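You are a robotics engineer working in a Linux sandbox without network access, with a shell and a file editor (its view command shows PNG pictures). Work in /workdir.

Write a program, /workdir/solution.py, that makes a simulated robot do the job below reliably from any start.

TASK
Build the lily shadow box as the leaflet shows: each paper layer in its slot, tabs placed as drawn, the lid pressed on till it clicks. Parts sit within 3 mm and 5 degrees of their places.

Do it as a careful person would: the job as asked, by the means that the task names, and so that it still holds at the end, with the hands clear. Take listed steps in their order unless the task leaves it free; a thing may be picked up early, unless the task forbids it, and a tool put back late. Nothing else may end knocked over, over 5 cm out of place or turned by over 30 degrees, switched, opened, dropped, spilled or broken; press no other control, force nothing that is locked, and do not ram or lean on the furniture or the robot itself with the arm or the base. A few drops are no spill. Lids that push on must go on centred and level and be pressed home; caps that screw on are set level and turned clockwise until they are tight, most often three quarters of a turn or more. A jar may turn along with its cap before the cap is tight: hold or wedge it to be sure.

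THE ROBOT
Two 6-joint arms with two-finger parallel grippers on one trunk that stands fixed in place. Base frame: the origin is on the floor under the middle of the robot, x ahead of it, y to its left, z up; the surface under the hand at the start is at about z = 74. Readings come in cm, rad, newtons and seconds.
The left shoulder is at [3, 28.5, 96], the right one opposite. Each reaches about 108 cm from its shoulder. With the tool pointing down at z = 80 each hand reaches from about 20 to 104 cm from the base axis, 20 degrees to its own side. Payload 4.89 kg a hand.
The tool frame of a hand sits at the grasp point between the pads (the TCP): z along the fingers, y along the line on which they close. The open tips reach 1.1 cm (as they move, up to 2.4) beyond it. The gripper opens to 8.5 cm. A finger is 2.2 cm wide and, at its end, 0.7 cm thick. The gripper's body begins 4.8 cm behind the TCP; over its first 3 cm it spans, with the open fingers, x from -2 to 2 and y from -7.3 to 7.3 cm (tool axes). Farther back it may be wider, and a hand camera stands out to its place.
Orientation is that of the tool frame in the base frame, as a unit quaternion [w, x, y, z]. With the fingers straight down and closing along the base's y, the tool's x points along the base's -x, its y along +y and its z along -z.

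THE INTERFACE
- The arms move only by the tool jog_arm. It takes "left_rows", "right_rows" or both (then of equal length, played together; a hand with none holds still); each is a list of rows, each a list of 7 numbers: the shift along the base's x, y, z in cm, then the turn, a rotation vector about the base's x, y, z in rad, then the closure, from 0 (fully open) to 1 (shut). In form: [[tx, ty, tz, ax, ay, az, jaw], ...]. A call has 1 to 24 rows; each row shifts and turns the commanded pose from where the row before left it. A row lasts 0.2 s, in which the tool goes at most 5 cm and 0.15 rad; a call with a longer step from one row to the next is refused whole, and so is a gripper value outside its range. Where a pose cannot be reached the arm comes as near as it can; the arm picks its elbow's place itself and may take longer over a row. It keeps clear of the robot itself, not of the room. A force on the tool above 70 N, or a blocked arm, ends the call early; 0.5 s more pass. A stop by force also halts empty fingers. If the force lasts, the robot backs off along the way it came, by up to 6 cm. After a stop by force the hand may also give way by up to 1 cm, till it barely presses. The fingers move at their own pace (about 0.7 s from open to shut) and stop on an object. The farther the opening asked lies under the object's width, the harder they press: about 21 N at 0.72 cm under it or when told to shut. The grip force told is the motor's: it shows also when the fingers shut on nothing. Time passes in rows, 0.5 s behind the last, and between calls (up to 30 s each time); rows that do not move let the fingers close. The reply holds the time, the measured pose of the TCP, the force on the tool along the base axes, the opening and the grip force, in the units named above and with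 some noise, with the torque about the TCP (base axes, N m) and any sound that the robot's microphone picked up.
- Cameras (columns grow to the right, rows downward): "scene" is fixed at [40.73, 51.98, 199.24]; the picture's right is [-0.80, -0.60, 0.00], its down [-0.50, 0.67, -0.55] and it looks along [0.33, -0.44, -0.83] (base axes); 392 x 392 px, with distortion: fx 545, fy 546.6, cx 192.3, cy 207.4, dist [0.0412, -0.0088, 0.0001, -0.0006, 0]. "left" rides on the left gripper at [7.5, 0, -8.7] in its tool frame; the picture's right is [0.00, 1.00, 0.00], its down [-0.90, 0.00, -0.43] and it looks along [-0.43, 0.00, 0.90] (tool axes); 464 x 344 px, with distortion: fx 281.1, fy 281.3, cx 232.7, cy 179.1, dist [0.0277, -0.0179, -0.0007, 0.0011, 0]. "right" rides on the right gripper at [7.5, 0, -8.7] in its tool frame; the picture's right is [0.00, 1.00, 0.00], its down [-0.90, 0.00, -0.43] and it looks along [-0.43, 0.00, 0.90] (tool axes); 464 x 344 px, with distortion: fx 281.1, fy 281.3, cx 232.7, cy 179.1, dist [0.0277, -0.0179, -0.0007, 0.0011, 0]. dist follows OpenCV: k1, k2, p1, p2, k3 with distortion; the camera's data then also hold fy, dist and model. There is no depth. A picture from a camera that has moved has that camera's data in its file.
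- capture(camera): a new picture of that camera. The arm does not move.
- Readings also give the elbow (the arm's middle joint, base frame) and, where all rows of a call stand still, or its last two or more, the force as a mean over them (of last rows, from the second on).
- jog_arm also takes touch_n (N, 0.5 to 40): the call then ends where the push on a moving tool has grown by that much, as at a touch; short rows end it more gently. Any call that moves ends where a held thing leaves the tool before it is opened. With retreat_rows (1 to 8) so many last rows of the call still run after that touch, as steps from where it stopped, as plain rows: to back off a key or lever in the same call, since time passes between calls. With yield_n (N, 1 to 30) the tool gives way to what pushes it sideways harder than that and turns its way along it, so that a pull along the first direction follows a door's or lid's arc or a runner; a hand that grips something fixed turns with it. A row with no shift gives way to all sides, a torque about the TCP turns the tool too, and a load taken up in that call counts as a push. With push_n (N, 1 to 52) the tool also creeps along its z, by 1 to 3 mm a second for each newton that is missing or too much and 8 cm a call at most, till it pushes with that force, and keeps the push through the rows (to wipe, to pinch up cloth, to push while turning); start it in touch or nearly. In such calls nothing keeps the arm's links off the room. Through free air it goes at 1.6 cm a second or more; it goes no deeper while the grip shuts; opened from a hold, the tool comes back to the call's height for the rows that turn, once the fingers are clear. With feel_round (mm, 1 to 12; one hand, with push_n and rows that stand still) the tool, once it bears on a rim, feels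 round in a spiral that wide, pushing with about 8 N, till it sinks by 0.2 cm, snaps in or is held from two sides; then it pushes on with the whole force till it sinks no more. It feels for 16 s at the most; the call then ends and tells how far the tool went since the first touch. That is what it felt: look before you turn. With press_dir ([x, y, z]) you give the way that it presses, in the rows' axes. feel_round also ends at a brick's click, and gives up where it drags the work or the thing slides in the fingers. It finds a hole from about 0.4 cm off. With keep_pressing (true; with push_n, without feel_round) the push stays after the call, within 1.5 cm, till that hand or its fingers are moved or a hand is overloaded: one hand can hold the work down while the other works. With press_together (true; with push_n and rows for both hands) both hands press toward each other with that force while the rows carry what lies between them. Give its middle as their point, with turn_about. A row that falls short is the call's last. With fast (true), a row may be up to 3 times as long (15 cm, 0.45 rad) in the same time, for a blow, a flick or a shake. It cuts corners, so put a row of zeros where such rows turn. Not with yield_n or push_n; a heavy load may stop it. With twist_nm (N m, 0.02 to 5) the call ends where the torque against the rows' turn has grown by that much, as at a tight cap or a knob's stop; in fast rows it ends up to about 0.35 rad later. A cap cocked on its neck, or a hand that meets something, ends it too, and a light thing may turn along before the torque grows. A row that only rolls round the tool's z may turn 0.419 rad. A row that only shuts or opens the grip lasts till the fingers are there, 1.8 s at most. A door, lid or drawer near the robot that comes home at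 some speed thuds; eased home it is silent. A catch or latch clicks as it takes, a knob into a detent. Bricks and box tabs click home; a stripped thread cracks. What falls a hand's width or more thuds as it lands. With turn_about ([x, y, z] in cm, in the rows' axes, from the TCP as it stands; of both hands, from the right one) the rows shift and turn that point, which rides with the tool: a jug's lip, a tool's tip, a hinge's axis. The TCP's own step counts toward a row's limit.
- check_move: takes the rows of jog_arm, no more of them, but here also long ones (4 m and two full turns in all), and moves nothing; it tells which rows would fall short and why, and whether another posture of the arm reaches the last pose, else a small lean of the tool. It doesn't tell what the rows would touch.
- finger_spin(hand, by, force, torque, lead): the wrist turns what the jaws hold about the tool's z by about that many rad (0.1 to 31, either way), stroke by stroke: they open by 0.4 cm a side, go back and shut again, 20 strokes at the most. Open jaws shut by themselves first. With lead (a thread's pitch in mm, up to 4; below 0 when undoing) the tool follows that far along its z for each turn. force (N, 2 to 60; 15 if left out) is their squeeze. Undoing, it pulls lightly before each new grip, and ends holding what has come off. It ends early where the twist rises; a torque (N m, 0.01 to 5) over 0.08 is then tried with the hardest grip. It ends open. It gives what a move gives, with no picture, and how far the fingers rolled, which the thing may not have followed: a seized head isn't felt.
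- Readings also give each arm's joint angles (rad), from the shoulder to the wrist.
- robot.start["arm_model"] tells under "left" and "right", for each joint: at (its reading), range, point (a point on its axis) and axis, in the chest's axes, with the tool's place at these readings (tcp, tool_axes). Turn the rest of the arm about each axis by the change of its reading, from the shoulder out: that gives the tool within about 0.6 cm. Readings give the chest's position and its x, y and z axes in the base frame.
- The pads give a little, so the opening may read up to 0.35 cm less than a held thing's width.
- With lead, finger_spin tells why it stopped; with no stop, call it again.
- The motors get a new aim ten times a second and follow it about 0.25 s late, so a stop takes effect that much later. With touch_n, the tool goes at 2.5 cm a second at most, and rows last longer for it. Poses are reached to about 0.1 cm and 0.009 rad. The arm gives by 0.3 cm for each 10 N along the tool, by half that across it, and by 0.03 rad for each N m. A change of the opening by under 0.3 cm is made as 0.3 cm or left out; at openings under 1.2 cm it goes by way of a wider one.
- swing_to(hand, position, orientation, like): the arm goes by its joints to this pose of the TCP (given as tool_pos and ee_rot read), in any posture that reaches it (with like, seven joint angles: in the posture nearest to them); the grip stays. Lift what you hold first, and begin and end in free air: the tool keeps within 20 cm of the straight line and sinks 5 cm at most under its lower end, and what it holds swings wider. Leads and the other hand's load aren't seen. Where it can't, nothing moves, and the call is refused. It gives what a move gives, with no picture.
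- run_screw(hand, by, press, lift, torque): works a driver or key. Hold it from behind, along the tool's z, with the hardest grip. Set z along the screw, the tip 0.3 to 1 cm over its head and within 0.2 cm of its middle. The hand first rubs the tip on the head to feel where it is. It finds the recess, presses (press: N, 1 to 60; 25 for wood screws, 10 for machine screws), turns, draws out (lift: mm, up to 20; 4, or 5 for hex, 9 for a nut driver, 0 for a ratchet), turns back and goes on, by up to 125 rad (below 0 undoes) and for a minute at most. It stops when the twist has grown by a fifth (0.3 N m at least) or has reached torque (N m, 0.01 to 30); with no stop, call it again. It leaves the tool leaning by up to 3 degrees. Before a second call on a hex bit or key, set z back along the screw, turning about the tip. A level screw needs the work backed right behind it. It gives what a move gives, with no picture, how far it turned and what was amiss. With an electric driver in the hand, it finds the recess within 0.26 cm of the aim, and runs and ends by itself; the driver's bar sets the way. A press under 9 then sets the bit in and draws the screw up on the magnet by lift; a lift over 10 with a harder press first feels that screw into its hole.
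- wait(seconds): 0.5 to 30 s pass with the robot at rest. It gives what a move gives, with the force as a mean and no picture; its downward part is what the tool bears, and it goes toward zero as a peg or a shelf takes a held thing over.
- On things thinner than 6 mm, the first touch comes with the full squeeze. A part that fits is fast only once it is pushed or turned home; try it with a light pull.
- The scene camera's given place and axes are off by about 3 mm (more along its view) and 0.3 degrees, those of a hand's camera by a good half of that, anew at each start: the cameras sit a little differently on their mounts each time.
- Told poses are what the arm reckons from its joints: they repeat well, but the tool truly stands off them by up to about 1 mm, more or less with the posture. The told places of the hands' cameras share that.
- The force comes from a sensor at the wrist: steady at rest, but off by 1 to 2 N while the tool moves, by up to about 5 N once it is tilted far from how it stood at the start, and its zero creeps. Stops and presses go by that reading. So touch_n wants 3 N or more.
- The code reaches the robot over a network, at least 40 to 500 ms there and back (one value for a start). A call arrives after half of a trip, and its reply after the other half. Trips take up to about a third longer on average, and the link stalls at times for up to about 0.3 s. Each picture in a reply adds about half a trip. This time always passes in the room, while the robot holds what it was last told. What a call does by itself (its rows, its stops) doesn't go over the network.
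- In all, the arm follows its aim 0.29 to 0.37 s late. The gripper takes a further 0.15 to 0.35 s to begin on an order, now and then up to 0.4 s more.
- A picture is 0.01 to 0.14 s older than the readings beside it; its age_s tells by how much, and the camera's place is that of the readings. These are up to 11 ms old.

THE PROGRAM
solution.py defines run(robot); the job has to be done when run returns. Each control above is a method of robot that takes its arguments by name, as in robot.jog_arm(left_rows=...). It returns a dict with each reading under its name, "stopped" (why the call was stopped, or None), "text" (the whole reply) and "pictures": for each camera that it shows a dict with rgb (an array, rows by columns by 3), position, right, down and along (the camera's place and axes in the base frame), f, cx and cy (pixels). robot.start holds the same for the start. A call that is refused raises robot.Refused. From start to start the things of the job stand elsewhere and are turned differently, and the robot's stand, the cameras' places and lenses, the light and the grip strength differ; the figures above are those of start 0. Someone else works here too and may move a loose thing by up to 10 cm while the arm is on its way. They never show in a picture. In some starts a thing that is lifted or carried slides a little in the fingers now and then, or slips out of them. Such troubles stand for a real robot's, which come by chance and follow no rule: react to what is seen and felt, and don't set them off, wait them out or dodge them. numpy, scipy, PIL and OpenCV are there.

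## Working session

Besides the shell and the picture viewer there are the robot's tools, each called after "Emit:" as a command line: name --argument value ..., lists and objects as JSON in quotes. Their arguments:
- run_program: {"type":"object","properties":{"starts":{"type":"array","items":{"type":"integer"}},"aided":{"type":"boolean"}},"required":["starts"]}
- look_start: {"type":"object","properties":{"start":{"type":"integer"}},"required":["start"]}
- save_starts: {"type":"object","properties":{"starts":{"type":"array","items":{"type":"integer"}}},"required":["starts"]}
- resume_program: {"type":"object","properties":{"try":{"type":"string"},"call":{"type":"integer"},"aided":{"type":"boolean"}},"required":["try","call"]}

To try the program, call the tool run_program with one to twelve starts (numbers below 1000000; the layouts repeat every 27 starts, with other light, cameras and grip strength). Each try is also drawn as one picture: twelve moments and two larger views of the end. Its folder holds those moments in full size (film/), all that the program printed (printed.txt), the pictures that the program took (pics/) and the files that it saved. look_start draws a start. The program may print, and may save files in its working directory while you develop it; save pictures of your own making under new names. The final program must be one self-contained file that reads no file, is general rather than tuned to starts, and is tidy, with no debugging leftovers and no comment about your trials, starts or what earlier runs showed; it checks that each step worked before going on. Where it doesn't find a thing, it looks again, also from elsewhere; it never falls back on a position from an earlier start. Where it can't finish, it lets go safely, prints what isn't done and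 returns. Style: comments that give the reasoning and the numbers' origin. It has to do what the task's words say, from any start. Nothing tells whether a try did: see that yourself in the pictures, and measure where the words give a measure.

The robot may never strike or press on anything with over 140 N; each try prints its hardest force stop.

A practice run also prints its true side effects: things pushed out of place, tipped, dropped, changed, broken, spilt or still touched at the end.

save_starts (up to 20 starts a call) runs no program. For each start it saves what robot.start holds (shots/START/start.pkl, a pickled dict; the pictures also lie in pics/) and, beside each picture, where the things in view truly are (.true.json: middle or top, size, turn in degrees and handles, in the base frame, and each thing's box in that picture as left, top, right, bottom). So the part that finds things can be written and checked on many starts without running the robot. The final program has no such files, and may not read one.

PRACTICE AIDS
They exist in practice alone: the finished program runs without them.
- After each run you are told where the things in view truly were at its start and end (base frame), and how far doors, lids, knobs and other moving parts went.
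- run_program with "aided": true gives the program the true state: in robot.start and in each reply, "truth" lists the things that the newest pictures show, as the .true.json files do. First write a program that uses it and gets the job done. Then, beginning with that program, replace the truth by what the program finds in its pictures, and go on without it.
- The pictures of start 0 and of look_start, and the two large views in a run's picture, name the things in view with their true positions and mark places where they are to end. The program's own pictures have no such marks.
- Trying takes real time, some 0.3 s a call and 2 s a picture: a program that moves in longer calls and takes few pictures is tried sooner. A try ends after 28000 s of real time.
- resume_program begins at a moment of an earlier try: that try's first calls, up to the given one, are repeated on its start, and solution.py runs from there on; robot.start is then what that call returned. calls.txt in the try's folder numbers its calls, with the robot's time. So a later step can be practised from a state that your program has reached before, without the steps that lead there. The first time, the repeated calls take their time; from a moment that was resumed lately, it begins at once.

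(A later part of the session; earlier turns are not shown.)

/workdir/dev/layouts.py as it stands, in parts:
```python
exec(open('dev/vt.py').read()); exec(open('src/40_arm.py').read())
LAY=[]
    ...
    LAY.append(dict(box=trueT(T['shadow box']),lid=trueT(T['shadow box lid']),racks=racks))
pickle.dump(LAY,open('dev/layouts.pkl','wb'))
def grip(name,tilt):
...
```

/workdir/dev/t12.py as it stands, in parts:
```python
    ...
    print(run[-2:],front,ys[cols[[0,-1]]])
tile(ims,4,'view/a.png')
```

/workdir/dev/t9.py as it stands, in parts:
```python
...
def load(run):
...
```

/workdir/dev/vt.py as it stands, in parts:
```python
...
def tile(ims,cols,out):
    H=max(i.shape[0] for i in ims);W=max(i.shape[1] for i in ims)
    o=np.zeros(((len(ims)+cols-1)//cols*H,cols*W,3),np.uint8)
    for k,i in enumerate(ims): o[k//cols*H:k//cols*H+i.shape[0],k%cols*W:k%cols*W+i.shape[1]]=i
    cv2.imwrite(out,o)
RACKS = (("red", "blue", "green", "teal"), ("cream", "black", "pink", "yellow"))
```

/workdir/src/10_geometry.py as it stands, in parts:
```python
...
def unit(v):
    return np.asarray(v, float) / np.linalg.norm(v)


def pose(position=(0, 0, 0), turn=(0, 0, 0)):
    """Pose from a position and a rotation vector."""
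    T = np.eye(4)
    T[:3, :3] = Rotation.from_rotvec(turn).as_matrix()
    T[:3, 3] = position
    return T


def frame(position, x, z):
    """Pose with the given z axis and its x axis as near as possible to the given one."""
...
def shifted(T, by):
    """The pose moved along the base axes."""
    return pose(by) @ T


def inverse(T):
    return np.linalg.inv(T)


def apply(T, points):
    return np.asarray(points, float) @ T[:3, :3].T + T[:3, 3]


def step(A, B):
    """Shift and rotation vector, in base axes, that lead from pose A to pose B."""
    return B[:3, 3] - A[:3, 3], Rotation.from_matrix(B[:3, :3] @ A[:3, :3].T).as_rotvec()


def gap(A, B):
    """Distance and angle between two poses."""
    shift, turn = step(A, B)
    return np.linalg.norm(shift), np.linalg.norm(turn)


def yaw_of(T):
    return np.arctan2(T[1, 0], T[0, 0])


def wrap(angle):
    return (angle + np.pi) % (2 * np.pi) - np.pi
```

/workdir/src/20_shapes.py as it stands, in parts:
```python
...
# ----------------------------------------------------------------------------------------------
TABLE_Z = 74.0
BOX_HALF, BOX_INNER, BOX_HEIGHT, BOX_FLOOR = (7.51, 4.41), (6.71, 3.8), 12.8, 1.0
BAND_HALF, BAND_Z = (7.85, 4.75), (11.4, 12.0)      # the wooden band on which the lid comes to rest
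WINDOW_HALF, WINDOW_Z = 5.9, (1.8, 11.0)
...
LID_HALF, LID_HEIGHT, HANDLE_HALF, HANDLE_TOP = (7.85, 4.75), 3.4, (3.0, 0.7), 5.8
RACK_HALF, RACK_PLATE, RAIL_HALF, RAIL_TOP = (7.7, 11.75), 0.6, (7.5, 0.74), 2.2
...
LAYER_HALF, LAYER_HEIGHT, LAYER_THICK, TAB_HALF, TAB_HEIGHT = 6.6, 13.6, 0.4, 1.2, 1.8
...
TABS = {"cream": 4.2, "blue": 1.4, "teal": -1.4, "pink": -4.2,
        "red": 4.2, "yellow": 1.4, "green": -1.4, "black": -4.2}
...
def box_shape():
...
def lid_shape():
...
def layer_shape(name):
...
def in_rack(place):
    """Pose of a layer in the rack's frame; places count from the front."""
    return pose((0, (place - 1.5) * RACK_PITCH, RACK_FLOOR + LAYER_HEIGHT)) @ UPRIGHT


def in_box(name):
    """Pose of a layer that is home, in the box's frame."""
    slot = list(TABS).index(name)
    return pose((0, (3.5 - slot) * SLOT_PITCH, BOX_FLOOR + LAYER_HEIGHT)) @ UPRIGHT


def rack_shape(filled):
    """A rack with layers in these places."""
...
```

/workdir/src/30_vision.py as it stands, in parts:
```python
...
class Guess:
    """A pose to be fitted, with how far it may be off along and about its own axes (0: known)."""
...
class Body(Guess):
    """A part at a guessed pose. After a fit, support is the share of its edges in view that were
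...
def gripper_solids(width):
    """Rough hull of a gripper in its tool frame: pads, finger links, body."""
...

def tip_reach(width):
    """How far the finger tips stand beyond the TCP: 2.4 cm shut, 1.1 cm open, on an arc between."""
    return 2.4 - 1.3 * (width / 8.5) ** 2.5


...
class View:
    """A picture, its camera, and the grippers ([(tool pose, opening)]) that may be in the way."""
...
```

```bash
cd /workdir && cat > src/40_arm.py <<'E'
# ----------------------------------------------------------------------------------------------
# The arms. Link lengths are those of robot.start["arm_model"]; the two arms mirror each other.
# ----------------------------------------------------------------------------------------------
SIDE = {"left": 1.0, "right": -1.0}
ARM_BASE, UPPER_ARM, FOREARM, WRIST_ASIDE, WRIST_LINK, TOOL_LENGTH = (6.0, 42.0, 96.0), 42.5, 39.2, 13.4, 10.0, 24.2
ROLL_LIMIT = 2.95       # the last joint ends at 3.05
FULL_OPEN = 8.5
CAMERA = frame((7.5, 0, -8.7), Y, (-0.43, 0, 0.90))     # a hand's camera in its tool frame
CLEAR_Z = 96.0          # an empty hand at this height passes 5 cm over the tabs


class Trouble(Exception):
    """Something that keeps the job from going on."""


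def posture(hand, T):
    """For tool poses, elbow up: the reach to spare (cm, below 0 if out of reach) and the last joint's angle."""
    side, z = SIDE[hand], T[..., :3, 2]
    wx, wy, wz = np.moveaxis(T[..., :3, 3] - TOOL_LENGTH * z - np.multiply(ARM_BASE, (1, side, 1)), -1, 0)
    out = np.sqrt(np.maximum(wx ** 2 + wy ** 2 - WRIST_ASIDE ** 2, 1e-6))
    heading = np.arctan2(wy, wx) + side * np.arctan2(WRIST_ASIDE, out)
    c, s = np.cos(heading), np.sin(heading)
    # The wrist's link is square to the tool and lies in the arm's plane.
    pitch = np.arctan2(z[..., 0] * c + z[..., 1] * s, -z[..., 2])
    link = np.stack([np.cos(pitch) * c, np.cos(pitch) * s, np.sin(pitch)], -1)
    span = np.hypot(out - WRIST_LINK * np.cos(pitch), wz - WRIST_LINK * np.sin(pitch))
    roll = -side * np.arctan2((link * T[..., :3, 1]).sum(-1), -(link * T[..., :3, 0]).sum(-1))
    return UPPER_ARM + FOREARM - span, roll


def spare_reach(hand, T):
    """The reach to spare at tool poses; -99 where the wrist can't roll that far."""
    spare, roll = posture(hand, np.asarray(T))
    return np.where(np.abs(roll) < ROLL_LIMIT, spare, -99)


def looking(eye, target, right=Y):
    """Tool pose that puts the hand's camera at eye, looking at target."""
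    return frame(eye, np.asarray(right, float), np.subtract(target, eye)) @ inverse(CAMERA)


class Arm:
    def __init__(self, rig, name):
        self.rig, self.name, self.side = rig, name, SIDE[name]
        self.closure = 0.0
        self.mount = Guess(np.eye(4))       # how its camera sits off the told place

    @property
    def T(self):
        w, x, y, z = self.rig.reply[self.name + "_ee_rot"]
        return pose(self.rig.reply[self.name + "_tool_pos"], Rotation.from_quat([x, y, z, w]).as_rotvec())

    @property
    def width(self):
        return self.rig.reply[self.name + "_grip_width"]

    @property
    def force(self):
        return np.array(self.rig.reply[self.name + "_contact_force"])

    @property
    def other(self):
        return next(arm for arm in self.rig.arms.values() if arm is not self)

    def jog(self, rows, **options):
        """Play rows of shift and turn; returns why they were stopped, or None."""
        rows = [[*map(float, row), self.closure] for row in rows]
        for first in range(0, len(rows), 24):
            if self.rig.call("jog_arm", **{self.name + "_rows": rows[first:first + 24]}, **options)["stopped"]:
                return self.rig.reply["stopped"]
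        return None

    def line(self, start, goal, shift, turn):
        """Poses along a straight line, eased at both ends. The last joint is run from its angle at
        the start to that at the goal, so the wrist never tries to roll through its stop."""
        rolls = [posture(self.name, T)[1] for T in (start, goal)]
        bare = [T @ pose(turn=self.side * roll * Z) for T, roll in zip((start, goal), rolls)]
        way, swing = step(*bare)
        angle = np.linalg.norm(swing) + abs(rolls[1] - rolls[0])
        count = int(1.25 * max(np.linalg.norm(way) / shift, angle / turn)) + 1
        poses = []
        for t in np.linspace(0, 1, count + 1)[1:]:
            t = 0.5 * t + 0.5 * t * t * (3 - 2 * t)
            T = pose(turn=t * swing) @ bare[0] @ pose(turn=-self.side * (rolls[0] + t * (rolls[1] - rolls[0])) * Z)
            T[:3, 3] = start[:3, 3] + t * way
            poses.append(T)
        return poses

    def follow(self, poses, **options):
        """Go through the poses, one a row, and come to rest. Returns why the arm was stopped, or None."""
        poses = [self.T, *poses, poses[-1]]
        return self.jog([np.concatenate(step(a, b)) for a, b in zip(poses, poses[1:])], **options)

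    def move(self, *goals, shift=4.5, turn=0.14, **options):
        """Go in straight lines through the goals, by at most `shift` cm and `turn` rad a row."""
        poses = [self.T]
        for goal in goals:
            poses += self.line(poses[-1], goal, shift, turn)
        return self.follow(poses[1:], **options)

    def raised(self, T, height):
        """The pose at that height at least, drawn toward the shoulder as far as the reach needs."""
        T = shifted(T, max(height - T[2, 3], 0) * Z)
        while posture(self.name, T)[0] < 0.3:
            T = shifted(T, 0.5 * unit([*(np.multiply(ARM_BASE, (1, self.side, 1)) - T[:3, 3])[:2], 0]))
        return T

    def travel(self, goal, height=CLEAR_Z, **options):
        """Up to the height, across, and down to the goal. Returns why the arm was stopped, or None."""
        over = [self.raised(T, height) for T in (self.T, goal) if T[2, 3] < height - 0.2]
        return self.move(*over, goal, **options)

    def park(self):
        """Out of the other arm's way and the cameras' view, in front of the table."""
        goal = frame((52, 42 * self.side, 110), -X, -Z)
        if gap(self.T, goal)[0] > 1:
            self.travel(goal)

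    def set_opening(self, width):
        closure = float(np.clip(1 - width / FULL_OPEN, 0, 1))
        if closure != self.closure:
            self.closure = closure
            self.jog(np.zeros((1, 6)))
            self.jog(np.zeros((2, 6)))

    def holds(self, thickness):
        return self.closure == 1 and abs(self.width - thickness) < 0.25

    def grasp(self, goal, thickness):
        """Feel the way to the goal and shut on something that thick; else back off again."""
        back, opening = self.T, FULL_OPEN * (1 - self.closure)
        self.move(goal, shift=1, touch_n=6)
        if gap(self.T, goal)[0] < 0.4:
            self.set_opening(0)
            if self.holds(thickness):
                return True
            self.set_opening(opening)
        self.move(back, shift=2)
        return False


class Rig:
    """The robot with its latest readings."""

    def __init__(self, robot):
        self.robot, self.reply = robot, robot.start
        self.arms = {name: Arm(self, name) for name in SIDE}

    def call(self, control, **arguments):
        self.reply = getattr(self.robot, control)(**arguments)
        return self.reply

    def look(self, camera):
        picture = self.call("capture", camera=camera)["pictures"][camera]
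        mount = self.arms[camera].mount if camera in self.arms else Guess(np.eye(4))
        return View(picture, mount, [(arm.T, arm.width) for arm in self.arms.values()])


E
cat > src/50_plan.py <<'E'
# ----------------------------------------------------------------------------------------------
# Where to take hold of things and where to put them. A place is (x, y, yaw) on the table.
# A grip is the tool's pose in the frame of the thing that it holds.
# ----------------------------------------------------------------------------------------------
RIM_RISE = BOX_HEIGHT - BOX_FLOOR       # a layer this far above home has its foot level with the rim
WALL_THICK = 0.91                       # a long wall of the box with its band
LID_GRIPS = [frame((0, 0, LID_HEIGHT + 0.5 + tip_reach(2 * HANDLE_HALF[1])), sign * X, -Z) for sign in (1, -1)]


def on_table(places):
    x, y, yaw = np.moveaxis(np.asarray(places, float), -1, 0)
    c, s, o = np.cos(yaw), np.sin(yaw), np.zeros_like(yaw)
    return np.moveaxis(np.array([[c, -s, o, x], [s, c, o, y], [o, o, o + 1, o + TABLE_Z], [o, o, o, o + 1]]),
                       (0, 1), (-2, -1))


def place_of(T):
    return np.array([T[0, 3], T[1, 3], yaw_of(T)])


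def all_places(xs, ys, yaws):
    return np.array(list(itertools.product(xs, ys, yaws)))


def extent(half, yaw):
    """Half the length and width of a rectangle that is turned by yaw."""
    c, s = np.abs(np.cos(yaw)), np.abs(np.sin(yaw))
    return half[0] * c + half[1] * s, half[0] * s + half[1] * c


def apart(places, half, other, other_half):
    """Gap between rectangles, along the axis that parts them best; below 0 where they overlap."""
    dx, dy, turn = np.moveaxis(places - other, -1, 0)
    gaps = []
    for yaw, own, far in ((places[..., 2], half, other_half), (other[2], other_half, half)):
        offsets = dx * np.cos(yaw) + dy * np.sin(yaw), dy * np.cos(yaw) - dx * np.sin(yaw)
        gaps += [np.abs(d) - a - b for d, a, b in zip(offsets, own, extent(far, turn))]
    return np.min([np.max(gaps, axis=0), np.full_like(dx, 99)], axis=0)


def room(places, half, obstacles, table):
    """Least gap of a footprint to the obstacles ([(place, half)]) and to the table's front and side edges."""
    (front, right, left), (hx, hy) = table, extent(half, places[..., 2])
    edges = [places[..., 0] - hx - front, places[..., 1] - hy - right, left - places[..., 1] - hy]
    return np.min(edges + [apart(places, half, *obstacle) for obstacle in obstacles], axis=0)


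def leg(a, b, count):
    """Places from a (left out) to b."""
    return a[..., None, :] + (b - a)[..., None, :] * np.linspace(0, 1, count + 1)[1:, None]


def fine_path(*places):
    """Places through the given ones, no more than 0.8 cm and 0.05 rad apart."""
    legs = [leg(a, b, int(max(np.hypot(*(b - a)[:2]) / 0.8, abs(b - a)[2] / 0.05)) + 1)
            for a, b in zip(places, places[1:])]
    return np.concatenate([[places[0]], *legs])


def tab_grip(name):
    """From above, the tips 0.5 cm over the layer's frame, 0.3 cm aside to clear the tab that went in
    before. The camera is on the tab's side, from where it sees down the layer's near edge."""
    return frame((TABS[name] - 0.3, 0.5 - TAB_HEIGHT + tip_reach(0), 0), np.sign(TABS[name]) * X, -Y)


def out_of_rack(name, place):
    """The tool's way from the grip out of the rack, in the rack's frame. Past the rail it rises
    with a slant to the front, into the gap between the layers, because the reach shrinks with height."""
    grip = in_rack(place) @ tab_grip(name)
    return [grip, shifted(grip, (0, 0, 2.2)), shifted(grip, (0, -3, LAYER_HEIGHT + 1.5))]


def over_box(name, rise):
    """The tool's pose in the box's frame with the layer this far above home."""
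    return shifted(in_box(name), rise * Z) @ tab_grip(name)


def leaning_grips(point, tilt, depth):
    """Grips on a plate along x that lean by tilt in its plane, with the tips that far beyond the point.
    Of a leaning tool, the camera is on the upper side."""
    z = np.array([np.sin(tilt), 0, -np.cos(tilt)])
    signs = [np.sign(tilt)] if tilt else [1, -1]
    return [frame(point + (depth - tip_reach(1)) * z, sign * X, z) for sign in signs]


def wall_grips():
    """On a long wall of the box, across its band; leaning the tool adds reach. The best come first."""
    y = BOX_INNER[1] + WALL_THICK / 2
    return [grip for x, tilt in sorted(itertools.product((0, 3, -3), (0, 0.3, -0.3, 0.6, -0.6)),
                                       key=lambda option: abs(option[0]) + 4 * abs(option[1]))
            for sign in (1, -1) for grip in leaning_grips((x, sign * y, np.mean(BAND_Z)), tilt, 1.9)]


def rail_grips():
    """On the end of one of a rack's rails, from the side, so that the hand clears the layers."""
    return [grip for place in (1, 2, 0) for sign in (1, -1)
            for grip in leaning_grips((6 * sign, in_rack(place)[1, 3], RAIL_TOP - 0.3), -0.9 * sign, 0)]


def hand_room(poses, width, bodies):
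    """Least distance between a gripper at these poses and the bodies."""
    hull = np.array([point for low, high in gripper_solids(width) + [CAMERA_SOLID] for point in
                     itertools.product(*(np.linspace(a, b, int((b - a) / 1.5) + 2) for a, b in zip(low, high)))])
    points = np.concatenate([apply(T, hull) for T in poses])
    points = np.concatenate([points[points[:, 2] < CLEAR_Z], [[0, 0, 0]]])
    return min(np.linalg.norm(np.maximum(np.maximum(low - own, own - high), 0), axis=1).min()
               for body in bodies for own in [apply(inverse(body.T), points)] for low, high in body.shape.solids)


def choose_grip(grips, path, width, bodies):
    """The hand and grip that can follow the path farthest, and for how many of its places."""
    options = []
    for rank, (grip, hand) in enumerate(itertools.product(grips, SIDE)):
        poses = on_table(path) @ grip
        spare, roll = posture(hand, poses)
        able = (spare > 0.7) & (np.abs(np.unwrap(roll)) < ROLL_LIMIT)
        count = np.append(able, False).argmin()
        if count > 1 and spare_reach(hand, poses[0] @ pose((0, 0, -6))) > 0:
            options.append((-count, rank // 2 - min(spare[:count].min(), 5), hand, grip))
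    for count, _, hand, grip in sorted(options, key=lambda option: option[:2]):
        poses = on_table(path[:-count]) @ grip
        if hand_room([*poses[::4], poses[-1], poses[0] @ pose((0, 0, -4))], width, bodies) > 1:
            return hand, grip, -count
    raise Trouble("no hand can get hold of it")


def plan_drag(start, reach, obstacles, table):
    """The shortest straight way for a rack to a place where reach(places) is ample."""
    goals = start + all_places(np.arange(-20, 0.1, 1), np.arange(-10, 10.1, 1), (-0.2, 0, 0.2))
    gaps = room(leg(start, goals, 8), RACK_HALF, obstacles, table)
    able = (reach(goals) > 2) & (gaps.min(axis=1) > min(1, room(start, RACK_HALF, obstacles, table) - 0.1))
    cost = np.linalg.norm((goals - start) * (1, 1, 30), axis=1) + 2 * np.maximum(2.5 - gaps, 0).mean(axis=1)
    if not able.any():
        raise Trouble("there is no room to pull the rack within reach")
    return fine_path(start, goals[able][cost[able].argmin()])


def plan_box(start, reach, obstacles, keep_free, table):
    """A way for the box to a place where reach(places) is ample, square to the robot if it can be:
    there the layers' tight fit across the box rests on joints that stand still while they go in."""
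    skews = np.radians([-30, -15, 0, 15, 30])
    goals = all_places(table[0] + np.arange(7, 26, 1.5), np.arange(-26, 27, 2), [*(skews - np.pi / 2), *(skews + np.pi / 2)])
    goals[:, 2] = start[2] + wrap(goals[:, 2] - start[2])
    spare, gaps = reach(goals), room(goals, BAND_HALF, obstacles + keep_free, table)
    worth = (np.minimum(spare, 5) + np.minimum(gaps, 4) - 5 * np.abs(np.cos(goals[:, 2]))
             - np.linalg.norm((goals - start) * (0.05, 0.05, 0.5), axis=1))
    worth[(spare < 1.5) | (gaps < 1.5)] = -np.inf
    # The leaflet stands behind, so the box never swings farther back than it stood.
    back = max(start[0] + extent(BAND_HALF, start[2])[0] + 0.2, WORK_DEPTH)
    least = min(0.8, room(start, BAND_HALF, obstacles, table) - 0.1)
    for goal in goals[np.argsort(-worth)[:min(np.isfinite(worth).sum(), 40)]]:
        vias = all_places(np.linspace(start[0], goal[0], 5), (start[1] + goal[1]) / 2 + np.arange(-14, 15, 2),
                          np.linspace(start[2], goal[2], 5))
        paths = np.concatenate([leg(start, vias, 12), leg(vias, goal, 12)], axis=1)
        gaps = room(paths, BAND_HALF, obstacles, table)
        able = (gaps > least).all(axis=1) & (paths[..., 0] + extent(BAND_HALF, paths[..., 2])[0] < back).all(axis=1)
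        length = sum(np.linalg.norm((vias - end) * (1, 1, 8), axis=1) for end in (start, goal))
        cost = 0.1 * length + (np.maximum(3 - gaps, 0) ** 2).mean(axis=1)
        if able.any():
            return fine_path(start, vias[able][cost[able].argmin()], goal)
    raise Trouble("there is no way for the box to a place that both hands reach")


def plan_lid(start, obstacles, table):
    """A hand, a grip and a free place to set the lid aside."""
    goals = all_places(table[0] + np.arange(6, 27, 2), np.arange(-54, 55, 2), np.radians(np.arange(0, 360, 45)))
    gaps = room(goals, LID_HALF, obstacles, table)
    options = []
    for hand, grip in itertools.product(SIDE, LID_GRIPS):
        spare = np.minimum(*(spare_reach(hand, on_table(p) @ shifted(grip, 12 * Z)) for p in (start, goals)))
        cost = np.linalg.norm(goals[:, :2] - start[:2], axis=1) + 3 * np.abs(wrap(goals[:, 2] - start[2]))
        cost += 10 * np.maximum(6 - gaps, 0) + 5 * np.maximum(4 - spare, 0) + 1e3 * ((gaps < 1.5) | (spare < -1))
        options.append((cost.min(), hand, grip, goals[cost.argmin()]))
    cost, *choice = min(options, key=lambda option: option[0])
    if cost > 1e3:
        raise Trouble("there is no place to set the lid aside")
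    return choice


E
python3 - <<'E'
p='src/30_vision.py'; s=open(p).read()
s=s.replace('''def tip_reach(width):''','''CAMERA_SOLID = np.array([(2.0, -3.0, -12.0), (10.0, 3.0, -7.5)])


def tip_reach(width):''')
open(p,'w').write(s)
p='src/20_shapes.py'; s=open(p).read()
s=s.replace('TABLE_Z = 74.0\n','TABLE_Z = 74.0\nWORK_DEPTH = 95.0       # the leaflet stands farther away than this\n')
open(p,'w').write(s)
E
cat > dev/t14.py <<'E'
exec(open('dev/vt.py').read()); exec(open('src/40_arm.py').read()); exec(open('src/50_plan.py').read())
LAY=pickle.load(open('dev/layouts.pkl','rb')); table=(58,-62,62)
BS,LS,RS=box_shape(),lid_shape(),rack_shape(range(4)); SH={n:layer_shape(n) for n in TABS}
ims=[]
def rect(im,p,half,col,th=1):
    P=apply(on_table(p),[(half[0]*a,half[1]*b,0) for a,b in ((1,1),(1,-1),(-1,-1),(-1,1))])
    cv2.polylines(im,[np.round(np.c_[(65-P[:,1])*2.4,(108-P[:,0])*2.4]*16).astype(np.int32)],True,col,th,cv2.LINE_AA,4)
for s,L in enumerate(LAY):
    t0=time.time(); im=np.full((130,312,3),255,np.uint8); o=[]
    box,lid=place_of(L['box']),place_of(L['lid']); racks=[place_of(R) for R in L['racks']]; home=[r.copy() for r in racks]
    rect(im,box,BAND_HALF,(0,0,0)); rect(im,lid,LID_HALF,(200,200,200)); [rect(im,r,RACK_HALF,(0,120,200)) for r in racks]
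    def bodies(skip):
        B=[Body(BS,on_table(box))]*(skip!='box')+[Body(LS,on_table(lid))]
        for i,(r,names) in enumerate(zip(racks,RACKS)):
            if skip!=i: B+=[Body(RS,on_table(r))]+[Body(SH[n],on_table(r)@in_rack(k)) for k,n in enumerate(names)]
        return B
    def clear(zones):
        global lid
        if min(apart(lid,LID_HALF,*z) for z in zones)<2.5:
            h,g,lid=plan_lid(lid,zones+[(box,BAND_HALF)]+[(r,RACK_HALF) for r in racks],table); rect(im,lid,LID_HALF,(200,0,200)); o.append('lid '+h)
    try:
        for i,(h,names) in enumerate(zip(SIDE,RACKS)):
            way=np.array([T for k,n in enumerate(names) for T in out_of_rack(n,k)])
            reach=lambda P: spare_reach(h,on_table(P)[...,None,:,:]@way).min(-1)
            if reach(racks[i])<1:
                path=plan_drag(racks[i],reach,[(box,BAND_HALF),(racks[1-i],RACK_HALF)],table)
                clear([(p,(RACK_HALF[0]+8,RACK_HALF[1])) for p in path[::3]]+[(path[-1],RACK_HALF)])
                hh,g,c=choose_grip(rail_grips(),path,3.4,bodies(i)); o.append('drag %s %s %d/%d %s'%(h,hh,c,len(path),(path[-1]-path[0]).round(1)))
                racks[i]=path[-1]; rect(im,racks[i],RACK_HALF,(0,0,255))
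        def reach(P): return np.min([spare_reach(h,on_table(P)@over_box(n,RIM_RISE+2.5)) for h,names in zip(SIDE,RACKS) for n in names],axis=0)
        for k in range(4):
            path=plan_box(box,reach,[(r,RACK_HALF) for r in racks],[(r,RACK_HALF) for r in home],table)
            clear([(p,BAND_HALF) for p in path[::-3]])
            hh,g,c=choose_grip(wall_grips(),path,3.2,bodies('box')); o.append('box %s %d/%d x%.0f tilt %.1f'%(hh,c,len(path),g[0,3],g[0,2]))
            for p in path[:c:6]: rect(im,p,BAND_HALF,(200,230,200))
            box=path[c-1]
            if c==len(path): break
        rect(im,box,BAND_HALF,(0,150,0)); o.append('at %s reach %.1f room %.1f'%((box*[1,1,57.3]).round(),reach(box),room(box,BAND_HALF,[(r,RACK_HALF) for r in racks],table)))
    except Trouble as e: o.append('TROUBLE '+str(e))
    cv2.putText(im,str(s),(2,12),0,.45,(0,0,0)); cv2.line(im,(0,120),(312,120),(0,0,0)); ims.append(im)
    print(s,' | '.join(o),'%.1fs'%(time.time()-t0))
tile(ims,4,'view/a.png')
E
python3 dev/t14.py
```

```text
0 lid left | box right 37/37 x0 tilt 0.0 | at [ 65. -12. -90.] reach 3.5 room 2.2 0.0s
1 lid left | box right 27/27 x0 tilt 0.0 | at [ 71.   0. -90.] reach 5.4 room 8.2 0.0s
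2 lid right | box left 21/21 x0 tilt 0.0 | at [ 71.   0. -90.] reach 5.4 room 5.5 0.0s
3 lid left | box right 29/29 x0 tilt -0.3 | at [ 71.   0. -90.] reach 5.4 room 8.2 0.0s
4 lid right | box left 25/25 x0 tilt 0.0 | at [71.  2. 90.] reach 5.5 room 8.2 0.0s
5 drag left left 12/12 [-8.  0.  0.] | lid right | box right 25/25 x0 tilt 0.0 | at [71.  0. 90.] reach 5.5 room 4.1 0.1s
6 drag left left 4/4 [-2.  0.  0.] | box left 11/11 x0 tilt 0.0 | at [71.  0. 90.] reach 5.5 room 4.0 0.0s
7 drag left left 8/8 [-5.  0.  0.] | drag right right 3/3 [-1. -1.  0.] | lid right | box right 25/25 x0 tilt 0.0 | at [71.  0. 90.] reach 5.5 room 8.2 0.1s
8 lid right | box left 27/27 x0 tilt 0.0 | at [ 70.   2. -90.] reach 5.4 room 4.5 0.0s
9 lid left | drag left left 12/12 [-8.  0.  0.] | box left 27/27 x0 tilt 0.0 | at [68.  6. 90.] reach 5.5 room 3.4 0.0s
10 lid left | drag left left 12/12 [-8.  0.  0.] | lid right | box right 21/21 x0 tilt 0.0 | at [71.  0. 90.] reach 5.5 room 5.4 0.1s
11 lid left | box right 28/28 x0 tilt 0.0 | at [ 68.  -4. -90.] reach 6.0 room 1.8 0.0s
12 lid right | box right 35/35 x-0 tilt 0.3 | at [ 71.   0. -90.] reach 5.4 room 8.2 0.0s
13 lid left | box left 29/29 x0 tilt 0.0 | at [71.  2. 90.] reach 5.5 room 7.9 0.0s
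14 drag right left 4/4 [-2.  0.  0.] | lid left | box left 29/29 x0 tilt 0.0 | at [ 71.   0. -90.] reach 5.4 room 5.0 0.1s
15 lid left | box right 32/32 x0 tilt -0.3 | at [68. -4. 90.] reach 5.7 room 2.7 0.0s
16 lid left | drag left left 11/11 [-7.  3.  0.] | lid left | box right 21/21 x0 tilt 0.0 | at [70. -2. 90.] reach 5.6 room 4.6 0.1s
17 lid left | drag right right 13/13 [-9. -2.  0.] | lid left | box left 25/25 x0 tilt 0.0 | at [71.  2. 90.] reach 5.5 room 6.6 0.1s
18 lid right | box left 25/25 x0 tilt 0.0 | at [71.  0. 90.] reach 5.5 room 4.1 0.0s
19 lid left | drag left left 9/9 [-6.  2.  0.] | lid left | drag right right 7/7 [-4. -1.  0.] | lid left | box left 15/15 x0 tilt 0.0 | at [ 71.   0. -90.] reach 5.4 room 7.0 0.1s
20 drag left left 5/5 [-3.  1.  0.] | drag right left 5/5 [-3. -1.  0.] | lid right | box right 27/27 x0 tilt 0.0 | at [71.  0. 90.] reach 5.5 room 6.2 0.1s
21 lid left | drag left left 7/7 [-4.  0.  0.] | lid right | box left 33/33 x0 tilt 0.0 | at [ 71.   0. -90.] reach 5.4 room 8.2 0.1s
22 drag left left 7/7 [-4.  0.  0.] | lid left | drag right right 7/7 [-4. -2.  0.] | lid left | box left 29/29 x0 tilt 0.0 | at [68.  6. 90.] reach 5.5 room 5.2 0.1s
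23 lid right | box right 37/37 x-0 tilt 0.6 | at [ 70.  -2. -90.] reach 5.9 room 4.4 0.0s
24 drag left left 8/8 [-5.  0.  0.] | lid left | drag right right 13/13 [-9. -3.  0.] | lid left | box left 27/27 x0 tilt 0.0 | at [70.  4. 90.] reach 5.5 room 6.8 0.1s
25 lid left | drag left left 5/5 [-3.  0.  0.] | lid left | drag right right 17/17 [-12.  -4.   0.] | lid left | box left 25/25 x0 tilt -0.3 | at [71.  2. 90.] reach 5.5 room 5.1 0.1s
26 lid left | box left 33/33 x-0 tilt 0.3 | at [ 68.   4. -90.] reach 5.4 room 4.1 0.0s
```

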